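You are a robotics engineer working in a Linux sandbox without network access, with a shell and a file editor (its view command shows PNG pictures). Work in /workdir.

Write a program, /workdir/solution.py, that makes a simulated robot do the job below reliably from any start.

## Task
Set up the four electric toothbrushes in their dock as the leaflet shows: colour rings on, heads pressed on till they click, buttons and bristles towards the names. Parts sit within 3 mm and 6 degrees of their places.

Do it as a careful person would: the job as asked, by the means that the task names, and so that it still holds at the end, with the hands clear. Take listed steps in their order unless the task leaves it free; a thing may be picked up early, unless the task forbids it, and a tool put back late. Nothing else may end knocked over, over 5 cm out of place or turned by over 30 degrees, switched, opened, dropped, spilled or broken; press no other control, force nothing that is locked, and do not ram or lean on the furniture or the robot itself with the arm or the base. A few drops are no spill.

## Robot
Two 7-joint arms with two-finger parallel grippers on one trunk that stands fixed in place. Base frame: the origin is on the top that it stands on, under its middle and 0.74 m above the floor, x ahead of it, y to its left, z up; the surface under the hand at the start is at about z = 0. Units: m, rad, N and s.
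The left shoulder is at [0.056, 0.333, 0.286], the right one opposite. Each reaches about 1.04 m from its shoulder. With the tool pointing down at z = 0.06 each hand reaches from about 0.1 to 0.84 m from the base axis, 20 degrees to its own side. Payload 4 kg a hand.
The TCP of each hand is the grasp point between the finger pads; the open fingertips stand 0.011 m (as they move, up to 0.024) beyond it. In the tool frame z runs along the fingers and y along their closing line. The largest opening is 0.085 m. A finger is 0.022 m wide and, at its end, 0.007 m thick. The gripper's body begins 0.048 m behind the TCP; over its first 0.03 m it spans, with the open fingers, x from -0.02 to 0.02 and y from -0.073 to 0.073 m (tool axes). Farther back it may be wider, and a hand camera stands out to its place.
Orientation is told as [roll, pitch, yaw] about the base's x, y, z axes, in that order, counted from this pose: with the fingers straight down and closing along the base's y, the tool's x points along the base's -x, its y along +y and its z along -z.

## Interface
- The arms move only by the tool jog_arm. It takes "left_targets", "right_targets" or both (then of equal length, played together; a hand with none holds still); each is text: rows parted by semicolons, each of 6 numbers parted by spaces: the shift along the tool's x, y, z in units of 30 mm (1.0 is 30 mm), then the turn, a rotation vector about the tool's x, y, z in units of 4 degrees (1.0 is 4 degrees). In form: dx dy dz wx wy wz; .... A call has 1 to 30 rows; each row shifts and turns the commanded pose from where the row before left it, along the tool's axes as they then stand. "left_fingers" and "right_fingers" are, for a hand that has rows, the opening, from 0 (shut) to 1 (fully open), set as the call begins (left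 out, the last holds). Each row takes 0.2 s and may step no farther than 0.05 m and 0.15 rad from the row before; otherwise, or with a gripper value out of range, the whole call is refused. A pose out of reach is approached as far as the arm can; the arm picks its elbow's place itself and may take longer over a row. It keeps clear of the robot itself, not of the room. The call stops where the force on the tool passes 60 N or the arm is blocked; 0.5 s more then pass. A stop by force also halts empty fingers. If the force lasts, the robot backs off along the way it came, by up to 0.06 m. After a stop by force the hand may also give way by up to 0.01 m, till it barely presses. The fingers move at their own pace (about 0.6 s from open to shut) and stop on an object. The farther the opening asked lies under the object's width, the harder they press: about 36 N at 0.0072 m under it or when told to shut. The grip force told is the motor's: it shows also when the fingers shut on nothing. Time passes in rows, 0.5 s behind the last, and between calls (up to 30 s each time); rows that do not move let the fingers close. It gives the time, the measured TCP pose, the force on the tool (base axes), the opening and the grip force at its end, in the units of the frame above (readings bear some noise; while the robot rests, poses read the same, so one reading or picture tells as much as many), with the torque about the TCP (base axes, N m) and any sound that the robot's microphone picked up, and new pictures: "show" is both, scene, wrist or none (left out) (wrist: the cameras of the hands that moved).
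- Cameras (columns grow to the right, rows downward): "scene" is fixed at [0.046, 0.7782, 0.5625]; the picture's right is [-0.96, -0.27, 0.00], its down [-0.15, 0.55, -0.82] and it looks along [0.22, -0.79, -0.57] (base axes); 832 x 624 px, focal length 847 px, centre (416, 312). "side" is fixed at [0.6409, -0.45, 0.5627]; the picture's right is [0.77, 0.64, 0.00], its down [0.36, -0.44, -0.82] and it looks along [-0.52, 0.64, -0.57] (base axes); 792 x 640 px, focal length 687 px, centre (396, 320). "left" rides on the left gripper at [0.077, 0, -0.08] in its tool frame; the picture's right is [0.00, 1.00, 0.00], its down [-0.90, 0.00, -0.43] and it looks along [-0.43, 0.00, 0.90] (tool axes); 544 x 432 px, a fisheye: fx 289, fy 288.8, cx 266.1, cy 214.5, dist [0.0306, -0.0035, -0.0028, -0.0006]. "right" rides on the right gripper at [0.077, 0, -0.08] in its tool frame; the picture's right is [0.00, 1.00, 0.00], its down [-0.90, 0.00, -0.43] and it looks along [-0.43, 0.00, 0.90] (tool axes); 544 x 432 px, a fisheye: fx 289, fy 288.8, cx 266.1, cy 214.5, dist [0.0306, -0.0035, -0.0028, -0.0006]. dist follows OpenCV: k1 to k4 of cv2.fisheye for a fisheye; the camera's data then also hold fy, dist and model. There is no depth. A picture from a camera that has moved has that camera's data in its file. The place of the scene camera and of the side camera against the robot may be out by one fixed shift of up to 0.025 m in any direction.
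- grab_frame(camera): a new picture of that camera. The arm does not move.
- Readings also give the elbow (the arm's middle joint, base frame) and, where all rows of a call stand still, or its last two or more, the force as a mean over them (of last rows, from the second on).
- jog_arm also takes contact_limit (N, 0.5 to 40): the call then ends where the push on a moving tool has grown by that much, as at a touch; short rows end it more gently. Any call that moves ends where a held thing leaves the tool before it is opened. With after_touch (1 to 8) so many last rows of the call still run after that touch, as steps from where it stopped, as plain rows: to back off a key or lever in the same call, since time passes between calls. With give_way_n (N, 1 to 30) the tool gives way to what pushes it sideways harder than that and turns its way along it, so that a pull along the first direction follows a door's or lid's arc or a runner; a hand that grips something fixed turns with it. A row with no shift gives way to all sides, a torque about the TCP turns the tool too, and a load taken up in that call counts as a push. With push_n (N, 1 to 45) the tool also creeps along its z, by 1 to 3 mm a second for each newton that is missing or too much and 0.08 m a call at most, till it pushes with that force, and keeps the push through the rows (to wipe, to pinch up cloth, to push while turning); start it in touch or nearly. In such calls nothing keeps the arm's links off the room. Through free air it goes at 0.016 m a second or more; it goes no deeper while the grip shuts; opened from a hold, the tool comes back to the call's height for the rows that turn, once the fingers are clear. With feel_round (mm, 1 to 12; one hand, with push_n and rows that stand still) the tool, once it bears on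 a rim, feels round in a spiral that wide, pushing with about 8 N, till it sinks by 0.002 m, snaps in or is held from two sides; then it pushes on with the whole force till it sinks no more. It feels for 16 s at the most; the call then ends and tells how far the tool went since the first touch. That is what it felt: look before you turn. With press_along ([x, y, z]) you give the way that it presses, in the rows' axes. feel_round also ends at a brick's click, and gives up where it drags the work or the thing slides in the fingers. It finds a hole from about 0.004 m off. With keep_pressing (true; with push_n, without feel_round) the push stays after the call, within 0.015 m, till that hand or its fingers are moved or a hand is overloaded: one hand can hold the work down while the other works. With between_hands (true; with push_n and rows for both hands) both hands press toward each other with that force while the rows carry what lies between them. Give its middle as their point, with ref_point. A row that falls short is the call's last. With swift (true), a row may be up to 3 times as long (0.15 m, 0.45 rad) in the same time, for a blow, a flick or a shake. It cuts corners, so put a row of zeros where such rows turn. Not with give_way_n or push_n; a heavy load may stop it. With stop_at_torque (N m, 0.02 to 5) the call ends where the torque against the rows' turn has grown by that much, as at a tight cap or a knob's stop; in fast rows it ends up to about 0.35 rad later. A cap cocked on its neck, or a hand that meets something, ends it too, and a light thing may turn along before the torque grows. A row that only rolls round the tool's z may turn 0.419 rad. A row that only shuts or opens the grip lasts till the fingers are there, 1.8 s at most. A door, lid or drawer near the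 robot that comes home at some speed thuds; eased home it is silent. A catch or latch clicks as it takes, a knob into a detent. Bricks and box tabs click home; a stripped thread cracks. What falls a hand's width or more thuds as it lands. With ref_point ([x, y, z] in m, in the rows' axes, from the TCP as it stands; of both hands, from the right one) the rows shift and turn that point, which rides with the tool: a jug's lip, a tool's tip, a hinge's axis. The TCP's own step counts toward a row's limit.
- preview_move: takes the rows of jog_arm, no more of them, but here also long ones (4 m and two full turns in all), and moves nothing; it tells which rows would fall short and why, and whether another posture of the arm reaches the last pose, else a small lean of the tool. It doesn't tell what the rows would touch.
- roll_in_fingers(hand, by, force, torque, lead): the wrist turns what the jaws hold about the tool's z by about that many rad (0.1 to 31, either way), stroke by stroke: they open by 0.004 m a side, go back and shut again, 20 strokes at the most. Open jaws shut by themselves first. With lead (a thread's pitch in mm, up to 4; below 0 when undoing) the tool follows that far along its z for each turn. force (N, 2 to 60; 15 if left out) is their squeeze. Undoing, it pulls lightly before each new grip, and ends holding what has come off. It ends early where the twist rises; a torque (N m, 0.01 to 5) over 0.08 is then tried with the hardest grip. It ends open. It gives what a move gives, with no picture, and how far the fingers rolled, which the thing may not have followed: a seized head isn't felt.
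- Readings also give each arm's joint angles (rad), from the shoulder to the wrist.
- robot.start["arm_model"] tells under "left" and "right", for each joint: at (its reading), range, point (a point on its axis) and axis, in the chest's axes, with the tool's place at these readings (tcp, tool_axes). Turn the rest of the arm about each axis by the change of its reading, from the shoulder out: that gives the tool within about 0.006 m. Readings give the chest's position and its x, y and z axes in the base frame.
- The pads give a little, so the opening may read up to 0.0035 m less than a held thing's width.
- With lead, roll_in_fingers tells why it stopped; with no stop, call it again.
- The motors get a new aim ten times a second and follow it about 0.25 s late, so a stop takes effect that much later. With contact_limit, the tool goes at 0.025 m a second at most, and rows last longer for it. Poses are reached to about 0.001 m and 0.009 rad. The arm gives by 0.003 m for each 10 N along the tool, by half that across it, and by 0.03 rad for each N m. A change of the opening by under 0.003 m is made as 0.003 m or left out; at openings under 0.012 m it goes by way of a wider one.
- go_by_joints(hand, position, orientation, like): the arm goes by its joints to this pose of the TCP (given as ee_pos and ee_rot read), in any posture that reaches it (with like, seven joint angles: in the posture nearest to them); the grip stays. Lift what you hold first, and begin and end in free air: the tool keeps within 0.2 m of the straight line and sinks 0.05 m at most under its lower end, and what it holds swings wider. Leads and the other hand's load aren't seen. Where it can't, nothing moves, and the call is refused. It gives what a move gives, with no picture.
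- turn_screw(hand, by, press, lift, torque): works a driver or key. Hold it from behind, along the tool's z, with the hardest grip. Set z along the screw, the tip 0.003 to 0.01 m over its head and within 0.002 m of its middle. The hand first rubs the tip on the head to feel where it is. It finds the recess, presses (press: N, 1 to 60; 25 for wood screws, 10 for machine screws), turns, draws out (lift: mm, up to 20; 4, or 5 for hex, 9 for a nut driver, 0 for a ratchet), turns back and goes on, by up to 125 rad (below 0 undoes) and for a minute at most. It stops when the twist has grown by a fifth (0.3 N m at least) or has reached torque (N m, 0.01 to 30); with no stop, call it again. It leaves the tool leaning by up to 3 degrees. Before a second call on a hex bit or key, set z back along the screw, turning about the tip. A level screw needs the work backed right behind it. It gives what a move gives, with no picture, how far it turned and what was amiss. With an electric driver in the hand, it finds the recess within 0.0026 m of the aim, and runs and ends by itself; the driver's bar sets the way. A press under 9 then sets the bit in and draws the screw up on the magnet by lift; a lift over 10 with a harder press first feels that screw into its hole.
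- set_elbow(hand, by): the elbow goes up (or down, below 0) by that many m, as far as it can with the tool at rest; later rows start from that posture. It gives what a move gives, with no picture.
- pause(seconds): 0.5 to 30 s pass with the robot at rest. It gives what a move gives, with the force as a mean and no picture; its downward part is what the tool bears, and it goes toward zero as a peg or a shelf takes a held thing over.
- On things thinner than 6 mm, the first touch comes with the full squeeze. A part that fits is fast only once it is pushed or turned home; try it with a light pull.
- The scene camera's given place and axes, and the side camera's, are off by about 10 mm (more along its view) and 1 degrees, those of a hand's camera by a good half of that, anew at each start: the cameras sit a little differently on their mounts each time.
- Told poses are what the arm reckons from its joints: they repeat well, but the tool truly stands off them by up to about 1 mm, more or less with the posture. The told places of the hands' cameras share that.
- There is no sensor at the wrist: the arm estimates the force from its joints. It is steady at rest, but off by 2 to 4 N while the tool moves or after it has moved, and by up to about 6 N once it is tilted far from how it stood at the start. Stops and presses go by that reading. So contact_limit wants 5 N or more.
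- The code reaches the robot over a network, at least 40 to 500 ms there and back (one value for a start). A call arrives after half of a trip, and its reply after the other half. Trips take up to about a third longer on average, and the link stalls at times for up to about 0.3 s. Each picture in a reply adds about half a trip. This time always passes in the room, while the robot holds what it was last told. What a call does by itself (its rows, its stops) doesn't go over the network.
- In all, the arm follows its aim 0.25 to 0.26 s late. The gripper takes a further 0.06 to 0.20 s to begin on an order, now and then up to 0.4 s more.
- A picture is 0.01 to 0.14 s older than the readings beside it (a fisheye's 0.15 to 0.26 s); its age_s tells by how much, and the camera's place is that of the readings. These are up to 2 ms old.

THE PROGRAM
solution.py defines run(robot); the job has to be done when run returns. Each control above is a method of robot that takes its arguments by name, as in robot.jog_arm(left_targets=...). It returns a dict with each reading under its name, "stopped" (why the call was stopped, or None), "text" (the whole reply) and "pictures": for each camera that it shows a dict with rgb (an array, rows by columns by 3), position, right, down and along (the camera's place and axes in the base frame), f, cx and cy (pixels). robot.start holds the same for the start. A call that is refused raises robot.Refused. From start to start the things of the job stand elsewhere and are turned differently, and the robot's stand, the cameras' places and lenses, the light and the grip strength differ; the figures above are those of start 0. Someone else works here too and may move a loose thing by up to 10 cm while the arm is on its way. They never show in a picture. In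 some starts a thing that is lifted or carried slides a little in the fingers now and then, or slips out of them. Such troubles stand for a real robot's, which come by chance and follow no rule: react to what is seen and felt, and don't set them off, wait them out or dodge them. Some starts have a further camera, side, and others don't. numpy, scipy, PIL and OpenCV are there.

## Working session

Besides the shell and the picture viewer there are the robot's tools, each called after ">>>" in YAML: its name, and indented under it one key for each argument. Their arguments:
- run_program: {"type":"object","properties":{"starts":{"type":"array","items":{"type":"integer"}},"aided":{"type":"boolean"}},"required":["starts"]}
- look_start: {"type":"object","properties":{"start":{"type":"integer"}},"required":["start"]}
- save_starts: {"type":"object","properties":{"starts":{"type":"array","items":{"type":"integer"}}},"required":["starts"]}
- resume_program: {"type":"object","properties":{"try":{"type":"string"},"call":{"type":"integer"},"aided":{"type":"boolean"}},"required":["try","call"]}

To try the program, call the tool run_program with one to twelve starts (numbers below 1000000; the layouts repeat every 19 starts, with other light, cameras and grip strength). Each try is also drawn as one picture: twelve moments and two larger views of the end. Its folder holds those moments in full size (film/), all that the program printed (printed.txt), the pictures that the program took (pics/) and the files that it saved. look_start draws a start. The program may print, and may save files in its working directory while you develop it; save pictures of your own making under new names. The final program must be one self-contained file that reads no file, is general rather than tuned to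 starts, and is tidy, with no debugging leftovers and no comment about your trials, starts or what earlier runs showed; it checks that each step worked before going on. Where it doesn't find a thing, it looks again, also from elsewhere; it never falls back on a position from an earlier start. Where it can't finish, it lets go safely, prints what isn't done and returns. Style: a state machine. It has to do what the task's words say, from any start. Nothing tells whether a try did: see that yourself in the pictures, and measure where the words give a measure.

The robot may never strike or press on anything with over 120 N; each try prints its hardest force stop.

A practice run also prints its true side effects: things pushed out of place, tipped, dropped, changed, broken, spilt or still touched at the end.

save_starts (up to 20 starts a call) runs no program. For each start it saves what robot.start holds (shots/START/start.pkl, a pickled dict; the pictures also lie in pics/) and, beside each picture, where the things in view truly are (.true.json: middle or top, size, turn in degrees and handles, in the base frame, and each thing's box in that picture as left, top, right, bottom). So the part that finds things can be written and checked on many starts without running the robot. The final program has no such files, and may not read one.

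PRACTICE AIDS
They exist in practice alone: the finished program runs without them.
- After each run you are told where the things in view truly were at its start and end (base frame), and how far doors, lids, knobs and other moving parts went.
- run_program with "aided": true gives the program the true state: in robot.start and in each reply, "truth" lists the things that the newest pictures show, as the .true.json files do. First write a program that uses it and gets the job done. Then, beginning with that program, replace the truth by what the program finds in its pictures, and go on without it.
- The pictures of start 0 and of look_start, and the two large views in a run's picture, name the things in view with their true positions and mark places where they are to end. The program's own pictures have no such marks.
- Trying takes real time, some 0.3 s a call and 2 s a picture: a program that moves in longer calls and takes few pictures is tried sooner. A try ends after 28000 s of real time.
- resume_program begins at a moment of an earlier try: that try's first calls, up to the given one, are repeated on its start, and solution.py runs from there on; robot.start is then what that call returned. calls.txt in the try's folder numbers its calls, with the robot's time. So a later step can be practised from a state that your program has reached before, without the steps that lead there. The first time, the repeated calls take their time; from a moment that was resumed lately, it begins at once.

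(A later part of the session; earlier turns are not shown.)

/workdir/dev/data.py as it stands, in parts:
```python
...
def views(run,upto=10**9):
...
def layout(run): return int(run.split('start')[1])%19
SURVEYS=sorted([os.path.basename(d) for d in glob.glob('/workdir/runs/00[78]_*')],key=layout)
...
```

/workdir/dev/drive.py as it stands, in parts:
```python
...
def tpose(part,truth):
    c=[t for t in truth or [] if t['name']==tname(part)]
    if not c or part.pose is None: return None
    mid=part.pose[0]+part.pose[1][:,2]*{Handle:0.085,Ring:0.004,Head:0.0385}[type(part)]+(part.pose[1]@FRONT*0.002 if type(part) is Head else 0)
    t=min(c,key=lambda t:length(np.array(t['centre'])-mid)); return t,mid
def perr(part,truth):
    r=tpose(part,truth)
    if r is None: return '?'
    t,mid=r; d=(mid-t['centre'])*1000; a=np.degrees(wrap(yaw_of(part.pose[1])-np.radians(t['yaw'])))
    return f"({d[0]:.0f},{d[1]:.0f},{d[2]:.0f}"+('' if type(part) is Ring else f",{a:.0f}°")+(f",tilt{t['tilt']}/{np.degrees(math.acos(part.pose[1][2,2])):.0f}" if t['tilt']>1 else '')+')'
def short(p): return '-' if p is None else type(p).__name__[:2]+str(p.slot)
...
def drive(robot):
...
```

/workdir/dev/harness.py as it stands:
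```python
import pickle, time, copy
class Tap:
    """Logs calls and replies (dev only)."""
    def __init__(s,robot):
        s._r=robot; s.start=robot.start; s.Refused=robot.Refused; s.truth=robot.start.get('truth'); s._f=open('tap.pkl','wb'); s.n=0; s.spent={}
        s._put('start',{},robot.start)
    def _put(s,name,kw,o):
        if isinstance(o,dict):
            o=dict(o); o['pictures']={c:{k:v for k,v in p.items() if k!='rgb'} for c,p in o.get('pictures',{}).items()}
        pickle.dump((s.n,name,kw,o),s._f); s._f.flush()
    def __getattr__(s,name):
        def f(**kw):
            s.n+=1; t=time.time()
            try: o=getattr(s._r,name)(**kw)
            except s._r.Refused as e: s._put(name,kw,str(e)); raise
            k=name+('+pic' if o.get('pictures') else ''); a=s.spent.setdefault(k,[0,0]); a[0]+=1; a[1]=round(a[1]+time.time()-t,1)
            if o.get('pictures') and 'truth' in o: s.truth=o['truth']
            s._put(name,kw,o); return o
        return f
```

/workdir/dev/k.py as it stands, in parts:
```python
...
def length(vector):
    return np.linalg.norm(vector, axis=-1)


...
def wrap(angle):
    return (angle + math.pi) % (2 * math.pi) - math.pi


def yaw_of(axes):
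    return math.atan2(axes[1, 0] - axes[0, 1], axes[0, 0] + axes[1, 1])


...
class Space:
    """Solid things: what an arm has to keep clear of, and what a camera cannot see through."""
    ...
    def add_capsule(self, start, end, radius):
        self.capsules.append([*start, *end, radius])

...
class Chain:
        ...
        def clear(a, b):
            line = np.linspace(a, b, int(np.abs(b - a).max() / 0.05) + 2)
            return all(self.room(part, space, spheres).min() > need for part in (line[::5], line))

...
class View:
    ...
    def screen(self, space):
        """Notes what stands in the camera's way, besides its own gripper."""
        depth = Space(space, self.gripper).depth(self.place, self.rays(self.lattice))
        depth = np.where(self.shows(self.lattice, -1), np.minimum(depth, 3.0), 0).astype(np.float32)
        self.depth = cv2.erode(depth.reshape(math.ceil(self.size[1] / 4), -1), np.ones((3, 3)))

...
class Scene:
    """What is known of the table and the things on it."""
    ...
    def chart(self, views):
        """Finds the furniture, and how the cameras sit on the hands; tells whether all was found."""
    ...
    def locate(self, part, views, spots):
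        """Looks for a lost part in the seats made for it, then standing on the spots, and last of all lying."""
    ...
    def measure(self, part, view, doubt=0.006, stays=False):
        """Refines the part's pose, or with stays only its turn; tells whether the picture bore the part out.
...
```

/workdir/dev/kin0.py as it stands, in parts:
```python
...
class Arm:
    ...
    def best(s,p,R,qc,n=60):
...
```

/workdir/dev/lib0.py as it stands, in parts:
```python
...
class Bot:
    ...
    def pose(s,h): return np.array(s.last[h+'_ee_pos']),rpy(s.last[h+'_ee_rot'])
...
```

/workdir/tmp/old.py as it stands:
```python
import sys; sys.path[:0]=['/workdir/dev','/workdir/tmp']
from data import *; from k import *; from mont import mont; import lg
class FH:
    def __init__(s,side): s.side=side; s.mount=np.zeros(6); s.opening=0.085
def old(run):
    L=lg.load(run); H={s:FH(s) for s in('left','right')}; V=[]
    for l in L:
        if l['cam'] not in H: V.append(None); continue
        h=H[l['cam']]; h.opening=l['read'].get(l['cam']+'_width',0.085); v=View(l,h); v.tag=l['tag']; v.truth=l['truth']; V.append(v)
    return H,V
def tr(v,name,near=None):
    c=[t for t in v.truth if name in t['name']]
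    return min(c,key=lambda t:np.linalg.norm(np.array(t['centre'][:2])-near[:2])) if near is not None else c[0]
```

```bash
cd /workdir; cat src/i_job.py; cat dev/drive.py dev/cfg.py; cat tmp/lg.sh
```

```text
# ---------------------------------------------------------------- the job

State = Enum("State", "SURVEY CHOOSE SEARCH INSPECT GRASP CARRY INSERT PRESS RELEASE TAMP VERIFY RECOVER FINISH END")

MOST_TROUBLES, MOST_TRIES, MOST_LOOKS = 40, 10, 8
TOUCH, HARDEST_PUSH = 7, 48
AIMS = 0.002 * np.array([[0, 0, 0], [1, 0, 0], [-1, 0, 0], [0, 1, 0], [0, -1, 0], [2, 0, 0], [-2, 0, 0], [0, 0, 0]])


def cheapest(plans):
    return min(plans, key=lambda plan: plan.cost)


class Job:
    """The state machine. Each state is the method of that name, which returns the next state.

    SURVEY -> CHOOSE -> GRASP -> CARRY -> INSERT (-> PRESS) -> RELEASE -> CHOOSE ... -> VERIFY -> FINISH.
    CHOOSE also sends for SEARCH (a part is missing), INSPECT (a handle's front is not known) and TAMP (a head has
    not clicked). Trouble in any state leads to RECOVER.
    """

    def __init__(self, robot):
        self.hands = [Hand(robot, side) for side in ("left", "right")]
        self.scene = Scene(self.hands)
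        self.hand = self.hands[0]
        self.part = self.plan = None
        self.grip = self.first_grip = None
        self.twist = 0.0
        self.views = []
        self.surveys = self.troubles = 0

    def run(self):
        state = State.SURVEY
        while state is not State.END:
            try:
                state = self.step(state)
            except Trouble as trouble:
                print(f"Trouble in {state.name}: {trouble}")
                self.troubles += 1
                state = State.RECOVER if self.troubles < MOST_TROUBLES else State.FINISH

    def step(self, state):
        return getattr(self, state.name.lower())()

    # ---- moves and looks that the states share

    def go(self, hand, posture):
        """Takes a hand to a posture, with the other arm out of the way."""
        for other in self.hands:
            if other is not hand and not other.resting:
                self.move(other, other.rest)
        self.move(hand, posture)

    def move(self, hand, posture):
        self.hand = hand
        spheres = hand_spheres(hand.opening)
        if self.scene.held:
            spheres = np.concatenate([spheres, self.part.spheres(self.grip)])
        hand.travel(posture, self.scene.obstacles(hand, resting=False), spheres)

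    def see(self, pose=None):
        """A new picture from the working hand, after it has gone to the pose."""
        if pose is None:
            self.hand.look()
        else:
            self.hand.glide(pose, look=True)
        view = self.scene.take(self.hand)
        if self.scene.held:
            self.check_held(view)
        return view

    def see_from_best(self, target, merit, *but):
        """A picture of the target from a place of merit that has not been tried since the last progress."""
        tried = np.array([view.place for view in self.views] + [-UP])

        def fresh_merit(eyes):
            return merit(eyes) - 0.7 * np.exp(-length(eyes[:, None] - tried).min(1) / 0.06)

        vantage = cheapest(Vantage(self.scene, hand, target, fresh_merit, self.scene.cover(*but)) for hand in self.hands)
        if math.isinf(vantage.cost):
            raise Trouble("no place to look from")
        self.go(vantage.hand, vantage.posture)
        self.hand.open_wide()
        self.views.append(self.see())
        return self.views[-1]

    def all_there(self, view):
        """Tells whether the picture shows the parts where they were; if not, older pictures no longer count."""
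        if self.scene.observe(view):
            return True
        self.views = [view]
        return False

    def holding(self):
        return -0.004 < self.hand.opening - self.part.width < 0.006

    def check_held(self, view):
        """Makes sure that the part is still in the fingers, and measures how far it has slid or swung in them."""
        part = self.part
        if not self.holding():
            raise Trouble(f"the {part.name} has left the fingers")
        position, axes = compose(view.tool, self.first_grip)
        pads = view.tool[0] + (FINGERTIP - part.bite) * view.tool[1][:, 2]
        ahead = unit(np.cross(view.tool[1][:, 1], axes[:, 2]))
        frame = np.stack([ahead, np.cross(axes[:, 2], ahead), axes[:, 2]], -1)
        spread = (0.001 if self.plan.lying else 0.0003, 0.001, 0.002, *(np.array(part.play) / 2 + 1e-4))
        sags = np.outer((0, 0.0025, 0.005, 0.008), axes[:, 2])
        if self.plan.lying:
            sags = np.vstack([sags, 0.004 * axes @ self.plan.origin[1][2]])
        swings = [sign * play * axis for play, axis in zip(part.play[:2], frame.T) if play > 0.02 for sign in (1, -1, 2, -2)]
        best = 0
        for sag in sags:
            for swing in [0 * UP] + swings:
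                pose = pads + turn(swing) @ (position - sag - pads), turn(swing) @ axes
                fit = Fit(part.outline, pose, [view], spread, 3, None, frame, pads)
                score = fit.strength * (fit.support > 0.3) / (1 + 20 * length(sag) + 2 * length(swing))
                if score > best:
                    best, self.grip = score, compose(undo(view.tool), fit.pose)
        part.pose = compose(view.tool, self.grip)

    # ---- states: finding things

    def survey(self):
        """Looks round with both hands from high up, and finds all things in those pictures."""
        if self.surveys == 4:
            return State.FINISH
        shift = (0, 0.15, -0.1, 0.08)[self.surveys]
        self.surveys += 1
        views = []
        for hand in self.hands:
            if hand.pose[0][2] < 0.305:
                hand.glide(raised(hand.pose, 0.31 - hand.pose[0][2]))
            hand.open_wide()
        for hand in sorted(self.hands, key=lambda hand: hand.inward * hand.pose[0][1]):
            side = math.copysign(2.0, hand.joints[6] * hand.chain.signs[6])
            for swing, lean, spins in ((0.3, -0.3, (side, 0, -side)), (1.0, -0.15, (-side, 0, side))):
                for spin in spins:
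                    swing_, lean_ = (swing + abs(shift)) * hand.inward, lean + shift
                    posture = hand.chain.signs * (swing_, lean_, 0, 1.62, 0, 1.32 - lean_, spin)
                    if np.abs(posture - hand.joints)[:6].max() < 0.3:
                        views.append(self.see(hand.chain.forward(posture)[:2]))
                    else:
                        self.go(hand, posture)
                        views.append(self.see())
        if not self.scene.chart(views):
            print("The dock, the holder or the leaflet was not found; looking again.")
            return State.SURVEY
        spots = self.scene.spots(views)
        for part in self.scene.parts:
            if part.lost:
                self.scene.locate(part, views, spots)
        for handle in self.scene.parts[:4]:
            for view in views:
                if not handle.lost:
                    self.scene.measure(handle, view, 0.003, stays=True)
        return State.CHOOSE

    def search(self):
        """Looks for a missing part, nearest first to where it was last seen, till a second look bears out a find."""
        scene, part = self.scene, self.part
        part.tries += 1
        last, leeway = (WORKPLACE, 0.5) if part.pose is None else (part.pose[0] * (1, 1, 0), 0.15)
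        for looks in range(MOST_LOOKS):
            count = top_view(self.views, "table", 0.0)[1]
            promise = scene.table * np.exp(-length(CELLS - last) / leeway) / (1 + count * bool(looks)) ** 2
            suspected = not part.lost
            target = part.middle if suspected else CELLS.reshape(-1, 3)[promise.argmax()] + 0.04 * UP
            part.lost = True
            self.all_there(self.see_from_best(target, lambda eyes: 0))
            scene.follow_slabs(self.views)
            scene.locate(part, self.views, scene.spots(self.views))
            if suspected and not part.lost and length(part.middle - target) < 0.03:
                return State.CHOOSE
        part.lost = True
        self.views.clear()
        return State.SURVEY

    def inspect(self):
        """Looks at a handle from where its front is likeliest to be, and measures all handles in that picture."""
        scene, handle = self.scene, self.part
        odds = (YAWS == 0) if handle.yaw_doubt < 1 else np.exp(handle.votes / 10)
        fronts = apply(handle.pose[1] @ about_z(YAWS), FRONT)
        target = handle.pose[0] + 0.07 * UP

        def merit(eyes):
            facing = np.maximum(unit(eyes - target) @ fronts.T - 0.1, 0) @ odds / length(eyes - target)
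            return facing / facing.max()

        handle.looks += 1
        view = self.see_from_best(target, merit, handle)
        self.all_there(view)
        if scene.seated(handle):
            scene.measure_dock(view)
        for each in scene.parts[:4]:
            if not each.lost:
                scene.measure(each, view, stays=True)
        return State.CHOOSE

    # ---- states: doing the work

    def choose(self):
        """Decides on the next step: all handles first, then all rings, then all heads."""
        scene = self.scene
        stages = [[part for part in scene.parts[i:i + 4] if not scene.done(part)] for i in (0, 4, 8)]
        todo = next((stage for stage in stages if stage), None)
        if todo is None:
            return State.VERIFY
        for self.part in scene.parts:
            if self.part.lost:
                return State.SEARCH if self.part.tries < MOST_TRIES else State.FINISH
        todo = [part for part in todo if not scene.seated(part)] or todo
        todo = [part for part in todo if part.tries < MOST_TRIES]
        for self.part in todo:
            if isinstance(self.part, Head) and self.part.pressed and scene.seated(self.part):
                return State.TAMP
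            if self.part.worth_a_look:
                return State.INSPECT
        plans = []
        for part, aside in [(part, False) for part in todo] + [(part, True) for part in todo]:
            if plans and cheapest(plans).cost < (math.inf if aside else 6.5):
                break
            plans += [Transfer(scene, hand, part, aside) for hand in self.hands]
        if not plans or math.isinf(cheapest(plans).cost):
            return State.FINISH
        self.plan = cheapest(plans)
        self.part = self.plan.part
        return State.GRASP

    def grasp(self):
        """Comes down on the part, looking on the way, takes it and lifts it."""
        scene, plan, part, hand = self.scene, self.plan, self.part, self.plan.hand
        part.tries += 1
        self.go(hand, plan.top)
        hand.fingers(plan.opening)

        def sighted(view, doubt):
            if not self.all_there(view):
                raise Trouble("something is not where it was")
            measured = scene.measure(part, view, doubt)
            if length(part.pose[0] - plan.origin[0]) > 0.015:
                raise Trouble(f"the {part.name} is not where it was")
            return measured

        from_afar = sighted(self.see(), 0.01)
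        pose = compose(part.pose, plan.grip)
        if not hand.can_reach(pose):
            raise Trouble(f"the {part.name} is out of reach")
        lead = max(max(a[2], b[2]) + radius for a, b, radius in part.capsules(part.pose)) + 0.042 - pose[0][2]
        from_near = sighted(self.see(raised(pose, lead)), 0.004)
        if not (from_afar if from_near is None else from_near):
            part.lost = True
            raise Trouble(f"the {part.name} is not plain to see")
        pose = compose(part.pose, plan.grip)
        hand.glide(raised(pose, lead))
        if hand.glide(pose, step=0.005, touch=TOUCH + 2):
            raise Trouble(f"the hand met something on its way down to the {part.name}")
        sighted(self.see(), 0.002)
        hand.glide(compose(part.pose, plan.grip), step=0.005)
        hand.fingers(0)
        if not self.holding():
            part.lost = True
            raise Trouble(f"the fingers missed the {part.name}")
        self.grip = self.first_grip = compose(undo(hand.pose), part.pose)
        scene.held = part
        part.gripped()
        hand.glide(raised(hand.aim, 0.025), step=0.008)
        self.see(raised(hand.aim, plan.rise - 0.025))
        return State.CARRY

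    def carry(self):
        """Takes the held part to above its goal."""
        scene, plan, part, hand = self.scene, self.plan, self.part, self.hand
        handle = scene.parts[part.slot]
        tools = compose(plan.end(YAWS), undo(self.grip))
        space = scene.obstacles(hand) if plan.aside else scene.obstacles(hand, handle)
        station = Station(hand, tools, np.isfinite(plan.twists), plan.goal[0][2], space, hand_spheres(plan.opening))
        cost = station.cost + plan.twists + 2 * scene.blind(raised(tools, 0.03), plan.goal[0], handle)
        cost += 0.1 * np.abs(station.top - hand.joints).sum(1)
        if math.isinf(cost.min()):
            raise Trouble(f"the {part.name} cannot be put down as it is held")
        self.twist = YAWS[cost.argmin()]
        self.go(hand, station.top[cost.argmin()])
        return State.INSERT

    def seat_pose(self, view):
        """The tool's pose with the held part at its goal, as the picture tells it."""
        scene, plan, part = self.scene, self.plan, self.part
        self.all_there(view)
        if not plan.aside:
            handle = scene.parts[part.slot]
            if part is handle:
                seen = scene.measure_dock(view)
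            else:
                seen = scene.seated(handle) and scene.measure(handle, view, 0.004)
            if seen is False or length(scene.goal(part)[0] - plan.goal[0]) > 0.015:
                raise Trouble(f"the place for the {part.name} is not where it was")
            plan.goal = scene.goal(part)
        return compose(plan.end(self.twist), undo(self.grip))

    def insert(self):
        """Lowers the held part till it touches; if that is too high up, it is lifted and aimed anew.

        A head that lay on the table is only slipped over its shaft, to be taken again squarely.
        """
        plan, part, hand = self.plan, self.part, self.hand
        pose = self.seat_pose(self.see())
        if not hand.can_reach(pose):
            raise Trouble(f"the place for the {part.name} is out of reach")
        head = isinstance(part, Head) and not plan.aside
        above, snug = part.entry + 0.012, 0.015 if plan.aside else part.snug
        across = pose[1][:, 1]
        for offset in AIMS @ [np.cross(across, UP), across, UP]:
            pose = self.seat_pose(self.see(raised(pose, above)))
            shifted = pose[0] + offset, pose[1]
            hand.glide(raised(shifted, above - 0.004), step=0.005)
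            if head and plan.lying:
                arrived = not hand.glide(raised(shifted, 0.013), step=0.0025, touch=TOUCH)
            else:
                arrived = hand.glide(raised(shifted, -0.006), step=0.0025, touch=TOUCH)
            gap = hand.pose[0][2] - pose[0][2]
            if arrived and gap < snug and self.holding():
                return State.PRESS if head and not plan.lying else State.RELEASE
            hand.glide(raised(hand.aim, above - gap), step=0.01)
        raise Trouble(f"the {part.name} does not go in")

    def press(self):
        """Pushes the head down its shaft until it clicks, or slides in the fingers."""
        hand, head = self.hand, self.part
        foot = compose(hand.pose, self.grip)[0][2]
        head.pressed = True
        head.home = hand.push_home(hand.pose[0][2] - foot + self.plan.goal[0][2] - 0.003, HARDEST_PUSH)
        return State.RELEASE

    def release(self):
        """Lets go, draws back, and checks that the part stands where it was put."""
        scene, plan, part, hand = self.scene, self.plan, self.part, self.hand
        position, axes = plan.end(self.twist)
        if not plan.lying:
            axes = about_z(yaw_of(compose(hand.pose, self.grip)[1]))
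        hand.fingers(plan.opening)
        scene.held = None
        part.released((position, axes))
        part.lost = plan.aside or plan.lying
        self.views.clear()
        hand.glide(raised(hand.aim, 0.02), step=0.01)
        self.all_there(self.see(raised(hand.aim, LEAST_RISE - 0.02)))
        return State.CHOOSE

    def tamp(self):
        """Presses a head home that has not clicked, with the shut fingers on its top."""
        scene, head = self.scene, self.part
        head.tries += 1
        plan = cheapest(Tamping(scene, hand, head) for hand in self.hands)
        if math.isinf(plan.cost):
            raise Trouble(f"the {head.name} is out of reach")
        hand = plan.hand
        self.go(hand, plan.top)
        view = self.see()
        if not self.all_there(view):
            raise Trouble("something is not where it was")
        scene.measure(scene.parts[head.slot], view, 0.003)
        pose = compose(scene.goal(head), plan.grip)
        hand.fingers(0)
        hand.glide(raised(pose, 0.03))
        if not hand.glide(raised(pose, -0.005), step=0.0025, touch=TOUCH):
            head.lost = True
            raise Trouble(f"the {head.name} was not felt")
        head.home = hand.push_home(pose[0][2] - 0.005, HARDEST_PUSH) or hand.pose[0][2] - pose[0][2] < 0.002
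        hand.glide(raised(pose, 0.06))
        return State.CHOOSE

    def verify(self):
        """Looks at the finished dock from its front."""
        scene = self.scene
        target, front = scene.dock[0] + 0.14 * UP, scene.dock[1] @ FRONT
        view = self.see_from_best(target, lambda eyes: unit((eyes - target) * (1, 1, 0)) @ front, *scene.parts)
        return State.FINISH if self.all_there(view) else State.CHOOSE

    # ---- states: when things go wrong, and the end

    def recover(self):
        """Takes stock of the fingers, rises clear, and sets aside a part that is still held."""
        scene, part, hand = self.scene, self.part, self.hand
        hand.wait()
        self.views.clear()
        if scene.held and not self.holding():
            part.pose, part.lost, scene.held = compose(hand.pose, self.grip), True, None
        if not scene.held and part and hand.opening < part.opening - 0.004:
            hand.fingers(part.opening)
        lowest = compose(hand.pose, self.grip)[0][2] if scene.held else hand.pose[0][2] - FINGERTIP
        if lowest < CRUISE:
            hand.glide(raised(hand.pose, min(CRUISE - lowest, LEAST_RISE + 0.03)), step=0.015)
        if not scene.held:
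            return State.CHOOSE if scene.dock else State.SURVEY
        self.plan.set_aside(scene)
        return State.CARRY

    def finish(self):
        """Sets down what is still held, puts the arms to rest, and tells what is not done."""
        scene, hand = self.scene, self.hand
        try:
            if scene.held:
                hand.glide(raised(hand.pose, -compose(hand.pose, self.grip)[0][2]), step=0.005, touch=TOUCH)
                hand.fingers(self.plan.opening)
                scene.held, self.part.lost = None, True
                hand.glide(raised(hand.aim, LEAST_RISE))
            self.go(hand, hand.rest)
        except Trouble as trouble:
            print(f"The arms are not at rest: {trouble}")
        undone = [part.name for part in scene.parts if not scene.done(part)]
        print("Not done: " + ", ".join(undone) if undone else "All four toothbrushes are set up.")
        return State.END


def run(robot):
    Job(robot).run()
"""Dev wrapper: logs each state and compares with the truth when aided."""
import time,pickle,os,traceback
import numpy as np, math
import k
from k import *
from harness import Tap
def tname(part):
    return {Handle:BRUSHES[part.slot][0]+' toothbrush handle',Ring:BRUSHES[part.slot][1]+' brush ring',Head:'fresh brush head'}[type(part)]
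def tpose(part,truth):
    c=[t for t in truth or [] if t['name']==tname(part)]
    if not c or part.pose is None: return None
    mid=part.pose[0]+part.pose[1][:,2]*{Handle:0.085,Ring:0.004,Head:0.0385}[type(part)]+(part.pose[1]@FRONT*0.002 if type(part) is Head else 0)
    t=min(c,key=lambda t:length(np.array(t['centre'])-mid)); return t,mid
def perr(part,truth):
    r=tpose(part,truth)
    if r is None: return '?'
    t,mid=r; d=(mid-t['centre'])*1000; a=np.degrees(wrap(yaw_of(part.pose[1])-np.radians(t['yaw'])))
    return f"({d[0]:.0f},{d[1]:.0f},{d[2]:.0f}"+('' if type(part) is Ring else f",{a:.0f}°")+(f",tilt{t['tilt']}/{np.degrees(math.acos(part.pose[1][2,2])):.0f}" if t['tilt']>1 else '')+')'
def short(p): return '-' if p is None else type(p).__name__[:2]+str(p.slot)
class Dev(Job):
    def __init__(s,robot):
        s.tap=robot; super().__init__(robot); s.f=open('log.txt','w'); s.t0=time.time(); s.snap=open('snap.pkl','wb'); s.line=[]
        import cfg; s.drops=cfg.drops(np.random.default_rng(int(abs(robot.start['left_ee_pos'][0]+robot.start['right_ee_pos'][1])*1e4)+cfg.SEED))
    def log(s,*a): print(*a,file=s.f,flush=True)
    def see(s,pose=None):
        st=dict(dock=s.scene.dock,holder=s.scene.holder,parts=[dict(p.__dict__,probes=None,views=None) for p in s.scene.parts],held=s.scene.held and s.scene.parts.index(s.scene.held),grip=s.grip,first_grip=s.first_grip,mount={h.side:h.mount for h in s.hands},state=s.state.name,part=s.part and s.scene.parts.index(s.part))
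        try: v=super().see(pose)
        finally: pickle.dump((s.tap.n,st),s.snap); s.snap.flush()
        if s.scene.held: s.log(f'   #{s.tap.n} held {perr(s.part,s.tap.truth)} grip {(s.grip[0]*1000).round(1)}')
        return v
    def step(s,state):
        s.state=state; t=time.time(); c=time.process_time(); n=s.tap.n
        if s.scene.held and state in (State.CARRY,State.INSERT) and (s.scene.parts.index(s.part),state.name) in s.drops:
            s.drops.remove((s.scene.parts.index(s.part),state.name)); s.hand.fingers(s.part.width+0.008); s.hand.fingers(0); s.log(f'#{s.tap.n} SABOTAGE {short(s.part)} before {state.name}')
        try: nx=super().step(state)
        except Trouble as e:
            s.log(f'#{n}-{s.tap.n} {state.name} {short(s.part)} TROUBLE {e}'); print(f'#{s.tap.n}',end=' '); raise
        x=''; T=s.tap.truth
        if state is State.CHOOSE and nx is State.GRASP: x=f'{s.plan.hand.side} cost {s.plan.cost:.1f} pitch {np.degrees(math.acos(min(1,-s.plan.grip[1][2,2]))):.0f} rise {s.plan.rise:.2f} aside {s.plan.aside}'
        if state in (State.SURVEY,State.SEARCH,State.VERIFY): x=' '.join(short(p)+('LOST' if p.lost else perr(p,T)) for p in s.scene.parts)
        if state is State.INSPECT: x=' '.join(f'{short(p)}{perr(p,T)}d{np.degrees(p.yaw_doubt):.1f}' for p in s.scene.parts[:4] if not p.lost)
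        if state is State.INSERT: x=f'gap {(compose(s.hand.pose,s.grip)[0][2]-s.plan.end(0)[0][2])*1000:.1f} F {s.hand.force}'
        if state in (State.PRESS,State.TAMP): x=f'home {s.part.home}'
        if state is State.RELEASE: x=perr(s.part,T)
        s.log(f'#{n}-{s.tap.n} {state.name} {short(s.part)} {x} [{time.time()-t:.0f}s cpu{time.process_time()-c:.1f}]')
        return nx
def drive(robot):
    np.set_printoptions(precision=1,suppress=True,linewidth=200)
    robot=Tap(robot); j=Dev(robot)
    om=j.scene.measure
    def m(part,view,doubt=0.006,stays=False):
        r=om(part,view,doubt,stays)
        if not stays: j.log(f'   #{robot.n} measure {short(part)} {r} {perr(part,robot.truth)} d{np.degrees(part.yaw_doubt):.1f}')
        return r
    j.scene.measure=m
    try: j.run()
    except Exception: j.log(traceback.format_exc()); print(traceback.format_exc()[-600:])
    print(f'{time.time()-j.t0:.0f}s cpu {time.process_time():.0f} calls {robot.n}')
SEED=0
def drops(rng):
    return [(int(4*k+rng.integers(4)),str(rng.choice(['CARRY','CARRY','INSERT']))) for k in range(3)]
#!/bin/bash
# lg.sh RUN FROM TO [v]
awk -v a=$2 -v b=$3 '{match($0,/#[0-9]+/); n=substr($0,RSTART+1,RLENGTH-1)+0; if(n>=a&&n<=b)print}' /workdir/runs/$1/log.txt | if [ -z "$4" ]; then grep -v "^   #"; else cat; fi | sed 's/ \[[0-9]*s cpu[0-9.]*\]//' | cut -c1-${W:-150}
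```

```bash
cd /workdir; cat dev/data.py; cat tmp/u24.py; cat tmp/t15.py; cat tmp/t13.py | head -40; cat tmp/u10.py; df -h /workdir | tail -1; ls runs | tr '\n' ' '
```

```text
import pickle,glob,os,sys,cv2,numpy as np
import k
from lay import truth as shot_truth
class FakeRobot:
    class Refused(Exception): pass
def entries(run):
    out=[]
    with open(f'/workdir/runs/{run}/tap.pkl','rb') as f:
        while True:
            try: out.append(pickle.load(f))
            except Exception: break
    files=sorted(glob.glob(f'/workdir/runs/{run}/pics/*.png')); by={}
    for f in files: by.setdefault(os.path.basename(f)[4:-4],[]).append(f)
    for n,name,kw,o in out:
        if isinstance(o,dict):
            for c,p in o.get('pictures',{}).items():
                p['file']=by[c].pop(0) if by.get(c) else None
    return out
def withrgb(o):
    o=dict(o); o['pictures']={c:dict(p,rgb=cv2.imread(p['file'])[:,:,::-1].copy()) for c,p in o.get('pictures',{}).items() if c in('left','right')}; return o
def views(run,upto=10**9):
    E=entries(run); r=FakeRobot(); r.start=withrgb(E[0][3]); H={s:k.Hand(r,s) for s in('left','right')}; V=[]
    for n,name,kw,o in E[1:]:
        if n>upto: break
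        if not isinstance(o,dict) or 'left_ee_pos' not in o: continue
        o=withrgb(o)
        for h in H.values(): h.note(o)
        for s,h in H.items():
            if s in o['pictures']:
                v=h.view; v.n=n; v.reply=o; v.robot=[l for g in H.values() for l in g.chain.links(g.joints)[:4 if g is h else 6]]; V.append(v)
    return H,V
def layout(run): return int(run.split('start')[1])%19
SURVEYS=sorted([os.path.basename(d) for d in glob.glob('/workdir/runs/00[78]_*')],key=layout)
def pose_of(t,foot=0.0): return np.array([*t['centre'][:2],foot]),k.about_z(np.radians(t['yaw']))
def overlay(view,edges_list=(),box=None,z=3,pts=()):
    if box is None:
        px=np.concatenate([e.pixels for e in edges_list]+[np.zeros((0,2))]+list(pts)); 
        if not len(px): px=view.centre[None]
        lo=np.maximum(px.min(0)-12,0).astype(int); hi=np.minimum(px.max(0)+12,view.size).astype(int); box=(*lo,*hi)
    x0,y0,x1,y1=box; im=cv2.resize(view.rgb[y0:y1,x0:x1,::-1],None,fx=z,fy=z,interpolation=cv2.INTER_CUBIC)
    def dot(p,c): cv2.circle(im,tuple((((p-[x0,y0])+0.5)*z*16-8).astype(int).tolist()),16,c,-1,cv2.LINE_AA,4)
    for e in edges_list:
        for p,o,f in zip(e.pixels,e.offset,e.found): dot(p,(0,255,0) if f and abs(o)<0.8 else (0,0,255))
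    for P in pts:
        for p in P: dot(p,(255,255,0))
    return im
def robot_space(v):
    sp=k.Space()
    for l in v.robot: sp.add_capsule(*l)
    sp.add_capsule([0,0,0.09],[-0.17,0,0.8],0.018); sp.add_capsule([0,0,0.01],[0,0,0.02],0.045); sp.add_box([-0.0175,0,0.075],np.eye(3),[0.0925,0.03,0.025])
    return sp
def err(p,p0,sym=360):
    if p is None: return 'NONE'
    a=(np.degrees(k.yaw_of(p[1])-k.yaw_of(p0[1]))+sym/2)%sym-sym/2
    return f'({(p[0][0]-p0[0][0])*1000:.1f},{(p[0][1]-p0[0][1])*1000:.1f},{a:.1f})'
def snaps(run):
    out={}
    with open(f'/workdir/runs/{run}/snap.pkl','rb') as f:
        while True:
            try: n,st=pickle.load(f); out[n]=st
            except Exception: break
    return out
def load(run,upto=10**9):
    """Views with .st (program state before the picture) and .truth."""
    H,V=views(run,upto); S=snaps(run); V=[v for v in V if v.n in S]
    for v in V:
        v.st=S[v.n]; v.truth=v.reply.get('truth'); v.arms=k.Space()
        for l in v.robot: v.arms.add_capsule(*l)
        v.screen(k.Space(v.arms,k.camera_mast()))
    for s,h in H.items():
        m=V[-1].st['mount'][s]
        if isinstance(m,tuple): h.mount=m
    if not isinstance(m,tuple): recal(H,[v for v in V if v.st['state']=='SURVEY'][:12])
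    for v in V: v.screen(k.Space(v.arms,k.camera_mast())); v.tones=None
    return H,V
def scene_at(H,v):
    sc=k.Scene(list(H.values())); st=v.st; sc.dock,sc.holder=st['dock'],st['holder']
    for p,d in zip(sc.parts,st['parts']): p.__dict__.update({a:(b.copy() if isinstance(b,np.ndarray) else b) for a,b in d.items() if a not in('probes','telltale','views')})
    if st['held'] is not None:
        sc.held=sc.parts[st['held']]; sc.held.pose=k.compose(v.tool,st['grip'])
    return sc
def true_pose(v,name):
    for t in v.truth:
        if t['name']==name: return pose_of(t,t['foot_top_z'][0])

def recal(H,S):
    for h in H.values(): h.mount=np.zeros(3),np.eye(3); k.sight_fingers([v for v in S if v.hand is h])
    return k.find_dock(S,None,True)
def survey_views(run):
    H,V=views(run); V=V[:12] if len(V)<40 else V
    for v in V:
        v.arms=k.Space()
        for l in v.robot: v.arms.add_capsule(*l)
        v.screen(k.Space(v.arms,k.camera_mast()))
    return H,V
from old import *
np.set_printoptions(precision=3,suppress=True,linewidth=200)
run=sys.argv[1]; a=int(sys.argv[2]); H,V=views(run); V=V[a:a+12]; T=shot_truth(layout(run))
for v in V: v.arms=robot_space(v); v.screen(v.arms)
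for h in H.values(): sight_fingers([v for v in V if v.hand is h]); print(h.side,h.mount[0]*1000)
print('slab',err(find_slab(V,'white',DOCK_HALF,DOCK_TOP),pose_of(T['toothbrush dock']),180))
d=find_dock(V,None,True); print('dock',err(d,pose_of(T['toothbrush dock'])),[turn_of(h.mount[1]) for h in H.values()],[h.table_tint for h in H.values()])
print('leaflet',find_leaflet(V,None),'holder',find_slab(V,'wood',HOLDER_HALF,HOLDER_TOP),find_holder(V,None))
tv=[cv2.resize((np.clip(top_view(V,c,z)[0],0,1)*255).astype(np.uint8)[::-1,::-1],(544,354)) for c,z in (('white',0.02),('wood',0.012),('table',0))]
mont([v.rgb[:,:,::-1] for v in V[0:12:2]]+[cv2.cvtColor(t,cv2.COLOR_GRAY2BGR) for t in tv],3,'/workdir/tmp/a.png',480)
from old import *
import time,k,drive
for run in SURVEYS[int(sys.argv[1])::2]:
    H,V=views(run); T=shot_truth(layout(run)); t=time.time()
    sc=Scene(list(H.values()))
    for v in V:
        v.arms=Space()
        for l in v.robot: v.arms.add_capsule(*l)
        v.screen(Space(v.arms,sc.screens))
    ok=sc.chart(V); spots=sc.spots(V); t1=time.time()-t
    truth=[x for n,x in T.items() if n!='heads']+T['heads']; o=f'{layout(run)} {ok} n{len(spots)} '
    oc=sc._candidates; rec=[]
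    def c(*a):
        r=oc(*a); rec.extend(x[0] for x in r); return r
    sc._candidates=c
    for p in sc.parts:
        rec.clear(); sc.locate(p,V,spots); rec.sort(reverse=True); rec+=[0,0]
        if isinstance(p,Handle) and not p.lost:
            for v in V:
                sc.measure(p,v,0.003,True)
        o+=drive.short(p)+('LOST' if p.lost else drive.perr(p,truth))+f'{rec[0]:.2f}/{rec[1]:.2f}'.replace('0.','.')+(f'd{np.degrees(p.yaw_doubt):.0f} ' if isinstance(p,Handle) and not p.lost else ' ')
    print(o,f'{t1:.0f} {time.time()-t:.0f}s',flush=True)
from old import *
import lay,time,k
def scene_of(s):
    T=lay.truth(s); r=FakeRobot(); r.start=lay.start(s); H=[Hand(r,x) for x in('left','right')]
    sc=Scene(H); sc.dock=pose_of(T['toothbrush dock']); hp=pose_of(T['heads'][0])
    hs=[pose_of(x,0.012) for x in T['heads']]; hs=[(p-a@FRONT*0.002,a) for p,a in hs]
    sc.holder=(np.mean([p for p,a in hs],0)*[1,1,0],hs[0][1])
    L=pose_of(T['leaflet']); L=(L[0]+L[1]@FRONT*0.0965,L[1])
    slope=np.array([0,LEAFLET_DEPTH,LEAFLET_TOP]); tilt=turn((math.atan2(LEAFLET_TOP,LEAFLET_DEPTH),0,0))
    sc.screens.add_box(*compose(L,(slope/2-0.004*tilt[:,2],tilt)),(LEAFLET_HALF,length(slope)/2,0.004))
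    turned=abs(wrap(yaw_of(L[1])+math.pi/4))<0.35
    way,far=(np.array([.7071,.7071,0]),0.555) if turned else (np.array([1.,0,0]),0.70)
    sc.room=Space(); sc.room.fields=[lambda p: far-0.01-p@way]
    for p in sc.parts:
        if isinstance(p,Handle): p.settle(pose_of(T[BRUSHES[p.slot][0]+' toothbrush handle']))
        elif isinstance(p,Ring): p.settle(pose_of(T[BRUSHES[p.slot][1]+' brush ring']))
        else: p.settle(hs[p.slot])
    for h in H: h.joints=h.rest.copy()
    return sc,turned
if __name__=='__main__':
  for s in map(int,sys.argv[1:]):
    sc,turned=scene_of(s); t=time.time(); o=f'{s}{"T" if turned else ""}:'
    for st in range(3):
        todo=sc.parts[4*st:4*st+4]
        while todo:
            b=min((Transfer(sc,h,p,sc.goal(p),p.twists) for p in todo for h in sc.hands),key=lambda x:x.cost)
            pit=np.degrees(math.acos(min(1,-b.grip[1][2,2])))
            o+=f' {b.part.slot}{b.hand.side[0]}{b.cost:.1f}'+(f'/p{pit:.0f}' if pit>1 else '')+('/lo' if b.rise<0.1 else '')
            b.part.pose=b.goal; todo.remove(b.part)
            for h in sc.hands: h.joints=b.top if h is b.hand else h.rest.copy()
        o+=' |'
    print(o,f'{time.time()-t:.0f}s',flush=True)
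from old import *
import drive
np.set_printoptions(precision=2,suppress=True,linewidth=200)
def true_scene(H,v,last):
    sc=Scene(list(H.values())); heads=[t for t in v.truth if 'head' in t['name']]
    for p in sc.parts:
        t=(heads[p.slot:p.slot+1] if isinstance(p,Head) else [t for t in v.truth if t['name']==drive.tname(p)])
        if t and t[0]['tilt']<2:
            t=t[0]; P=pose_of(t,t['foot_top_z'][0])
            if isinstance(p,Head): P=P[0]-0.002*P[1]@FRONT,P[1]
            p.settle(P)
    return sc
if __name__=='__main__':
  R=[]; rng=np.random.default_rng(0); ims=[]
  for run in sys.argv[1:]:
    H,V=load(run)
    for v in V:
        sc=true_scene(H,v,None)
        for i,p in enumerate(sc.parts):
            if p.lost or length(p.pose[0]-v.place)>0.5 or i==v.st['held']: continue
            g=grid([-0.003,0,0.003],[-0.003,0,0.003],[0]); a=rng.uniform(0,6.3); sh=rng.uniform(0.03,0.1)*np.array([np.cos(a),np.sin(a),0])
            r=[]
            for d in (0,sh):
                t,s=p.resemblance([v],p.pose[0]+g+d,p.pose[1],sc.cover(p),alone=False); r.append((t/(s+1e-9)).max() if s.min()>0.75 else np.nan)
            R.append((i,*r))
            if r[0]<0.25 and len(ims)<12:
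                print(run,v.n,drive.short(p),r[0]); ims.append(cv2.resize(overlay(v,pts=[v.project(p.pose[0]+p.probes[1][:,:3]@p.pose[1].T)],z=3),(250,250)))
        v.tones=None
  R=np.array(R)
  for i in range(12):
    a=R[R[:,0]==i]; print(i,len(a),'true',np.nanpercentile(a[:,1],[0,5,50]),'moved',np.nanpercentile(a[:,2],[50,75,90]))
  if ims: mont(ims,6,'/workdir/tmp/a.png')
/dev/vda        252G  2.4G   79G   3% /
002_start0 003_start0 004_start9 005_start9 006_start9 007_start0 007_start13 007_start2 008_start20 008_start22 008_start23 008_start24 008_start25 008_start26 008_start27 008_start28 008_start29 008_start30 008_start31 008_start33 009_start9 010_start9 011_start9 012_start2 012_start9 013_start1 013_start2 013_start9 014_start40 014_start41 014_start42 014_start43 014_start44 014_start47 
```

```bash
cd /workdir/tmp; export OPENBLAS_NUM_THREADS=1; cat old.py; cat ../src/*.py > ../dev/k.py; python u24.py 014_start44 0
```

```text
import sys; sys.path[:0]=['/workdir/dev','/workdir/tmp']
from data import *; from k import *; from mont import mont; import lg
class FH:
    def __init__(s,side): s.side=side; s.mount=np.zeros(6); s.opening=0.085
def old(run):
    L=lg.load(run); H={s:FH(s) for s in('left','right')}; V=[]
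    for l in L:
        if l['cam'] not in H: V.append(None); continue
        h=H[l['cam']]; h.opening=l['read'].get(l['cam']+'_width',0.085); v=View(l,h); v.tag=l['tag']; v.truth=l['truth']; V.append(v)
    return H,V
def tr(v,name,near=None):
    c=[t for t in v.truth if name in t['name']]
    return min(c,key=lambda t:np.linalg.norm(np.array(t['centre'][:2])-near[:2])) if near is not None else c[0]
left [-5.039  0.691  5.69 ]
right [-4.947 -2.539 -7.737]
slab (0.0,5.0,0.0)
dock (0.9,2.2,0.1) [array([-0.002, -0.006, -0.004]), array([ 0.009, -0.009, -0.005])] [array([ 0.439, -0.366,  4.257], dtype=float32), array([ 0.396, -0.34 ,  4.516], dtype=float32)]
leaflet (array([ 0.488, -0.121,  0.001]), array([[ 0.558,  0.83 , -0.002],
       [-0.83 ,  0.558, -0.001],
       [ 0.   ,  0.002,  1.   ]])) holder (array([ 0.205, -0.325,  0.   ]), array([[-0.819, -0.574,  0.   ],
       [ 0.574, -0.819,  0.   ],
       [ 0.   ,  0.   ,  1.   ]])) None
```

View /workdir/tmp/a.png

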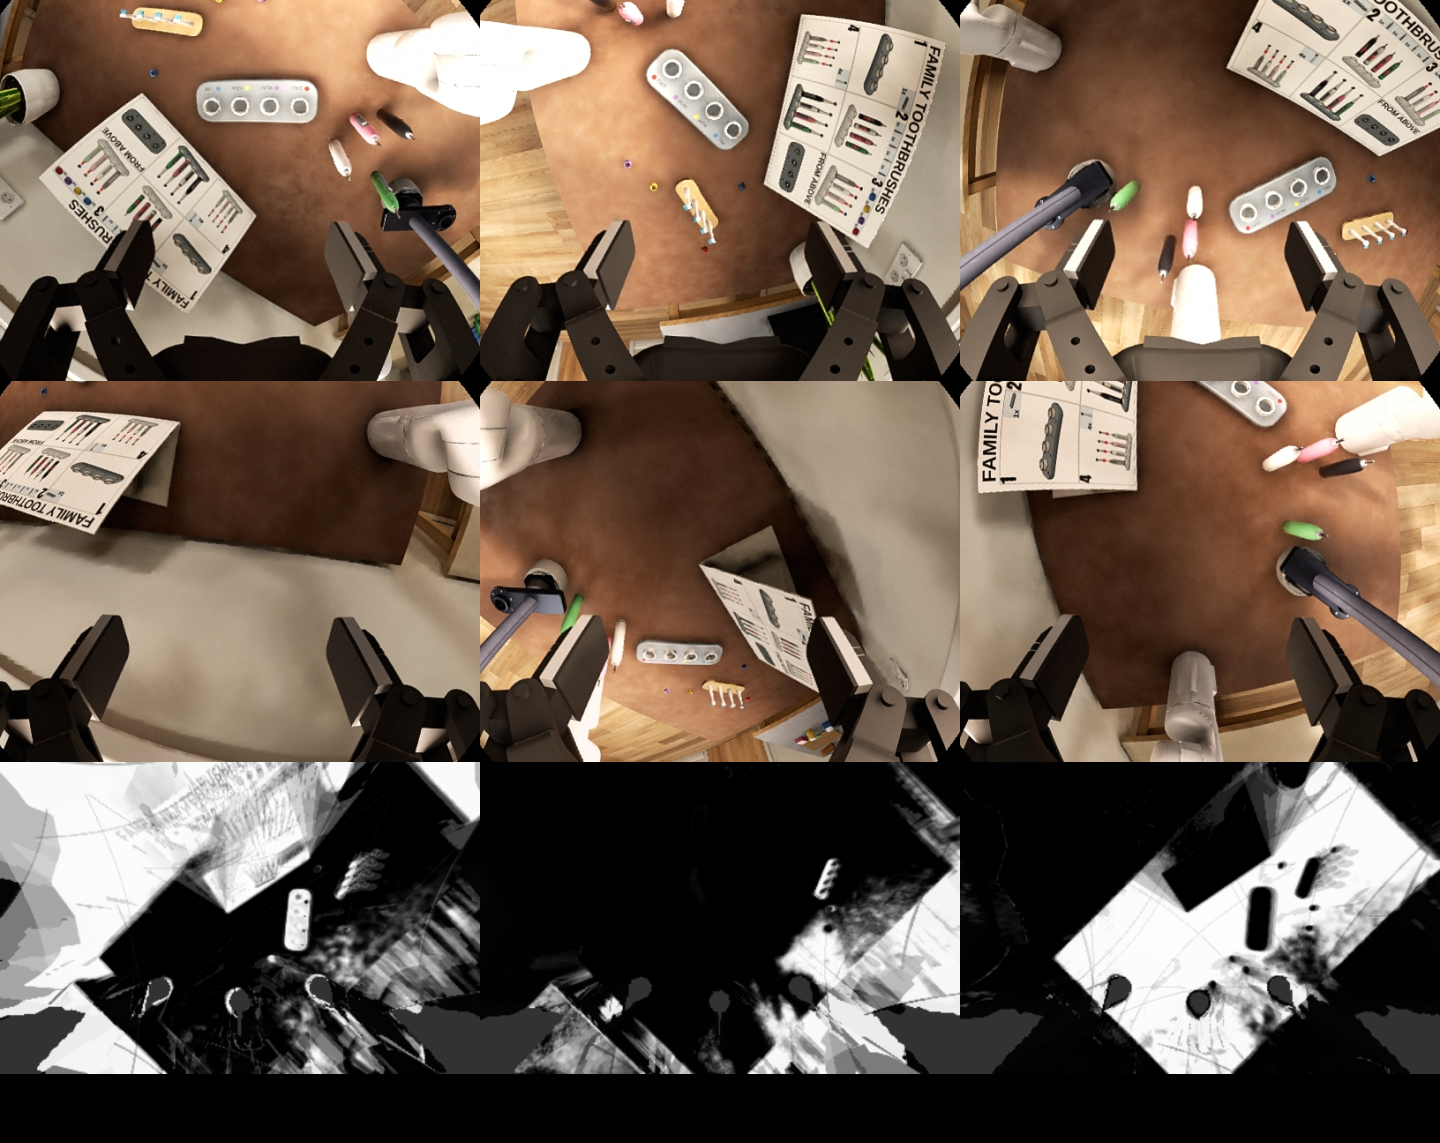

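```bash
cd /workdir/tmp; export OPENBLAS_NUM_THREADS=1; cat > v1.py <<'E'
"""survey evaluation over all saved surveys: v1.py 0|1"""
from old import *
import time,k,drive,glob
RUNS=SURVEYS+['013_start1']+[os.path.basename(d) for d in sorted(glob.glob('/workdir/runs/01[4-9]_*')+glob.glob('/workdir/runs/0[2-9]?_*'))]
if len(sys.argv)>2: RUNS=[r for r in RUNS if any(a in r for a in sys.argv[2:])]
for run in RUNS[int(sys.argv[1])::2]:
    H,V=views(run,upto=10**9 if run in SURVEYS else 30); T=shot_truth(layout(run)); t=time.time()
    if run not in SURVEYS: V=V[:12]
    sc=Scene(list(H.values()))
    for v in V:
        v.arms=Space()
        for l in v.robot: v.arms.add_capsule(*l)
        v.screen(Space(v.arms,sc.screens))
    ok=sc.chart(V)
    if not ok: print(run,'NO CHART'); continue
    spots=sc.spots(V)
    truth=[x for n,x in T.items() if n!='heads']+T['heads']; o=f'{run} n{len(spots)} tab{sc.table.sum()//100} '
    oc=sc._candidates; rec=[]; best=[]; sec=[]
    def c(*a):
        r=oc(*a); rec.extend(x[0] for x in r); return r
    sc._candidates=c
    for p in sc.parts:
        rec.clear(); sc.locate(p,V,spots); rec.sort(reverse=True); rec+=[0,0]; best.append(rec[0]); sec.append(rec[1])
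        if p.lost: o+=drive.short(p)+'LOST '; continue
        if isinstance(p,Handle):
            for v in V: sc.measure(p,v,0.003,True)
        tt,mid=drive.tpose(p,truth); d=length(mid-tt['centre']); a=abs(np.degrees(wrap(yaw_of(p.pose[1])-np.radians(tt['yaw']))))
        if d>0.004 or (not isinstance(p,Ring) and p.yaw_doubt<1 and a>10): o+=drive.short(p)+drive.perr(p,truth)+' '
    o+='| '+' '.join(f'{min(best[i:i+4]):.2f}/{max(sec[i:i+4]) if i<8 else 0:.2f}' for i in (0,4,8))+f' known {sum(p.yaw_doubt<1 for p in sc.parts[:4] if not p.lost)}'
    print(o,f'{time.time()-t:.0f}s',flush=True)
E
(python v1.py 0 > v1_0.txt &  python v1.py 1 > v1_1.txt; wait); cat v1_0.txt v1_1.txt | sort > v1_base.txt; cat v1_base.txt
```

```text
007_start0 n3895 tab354 | 0.38/0.13 0.48/0.29 0.53/0.00 known 0 15s
007_start13 n3536 tab361 | 0.44/0.14 0.48/0.18 0.55/0.00 known 0 13s
007_start2 n3251 tab338 Ha0(1,0,-1,14°) | 0.31/0.14 0.46/0.21 0.32/0.00 known 2 15s
008_start20 n3550 tab356 | 0.45/0.17 0.51/0.23 0.56/0.00 known 0 15s
008_start22 n3561 tab356 | 0.35/0.17 0.44/0.17 0.52/0.00 known 0 15s
008_start23 n3974 tab359 | 0.41/0.22 0.45/0.19 0.49/0.00 known 0 14s
008_start24 n4487 tab330 | 0.30/0.32 0.31/0.32 0.44/0.00 known 0 15s
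008_start25 n4304 tab356 Ri0LOST | 0.36/0.13 0.10/0.07 0.32/0.00 known 0 13s
008_start26 n4705 tab359 He3(-1,-0,0,-10°) | 0.23/0.20 0.44/0.31 0.53/0.00 known 0 13s
008_start27 n3625 tab367 | 0.46/0.14 0.40/0.16 0.39/0.00 known 0 15s
008_start28 n3097 tab364 | 0.33/0.14 0.35/0.20 0.45/0.00 known 0 14s
008_start29 n3666 tab355 | 0.34/0.25 0.43/0.28 0.34/0.00 known 0 13s
008_start30 n3159 tab365 | 0.49/0.14 0.48/0.25 0.56/0.00 known 0 13s
008_start31 n3468 tab365 | 0.37/0.11 0.38/0.09 0.30/0.00 known 1 13s
008_start33 n5004 tab356 Ri1(-3,5,0) | 0.18/0.15 0.17/0.08 0.42/0.00 known 0 15s
013_start1 n3295 tab357 | 0.49/0.21 0.41/0.22 0.51/0.00 known 0 13s
014_start40 n3115 tab341 | 0.37/0.15 0.36/0.19 0.28/0.00 known 0 13s
014_start41 n3318 tab358 | 0.40/0.21 0.49/0.22 0.53/0.00 known 1 12s
014_start42 n3293 tab359 | 0.39/0.19 0.47/0.17 0.53/0.00 known 0 14s
014_start43 n4713 tab326 | 0.26/0.25 0.39/0.28 0.51/0.00 known 0 14s
014_start44 NO CHART
014_start47 n3183 tab360 | 0.38/0.15 0.46/0.19 0.51/0.00 known 0 14s
```

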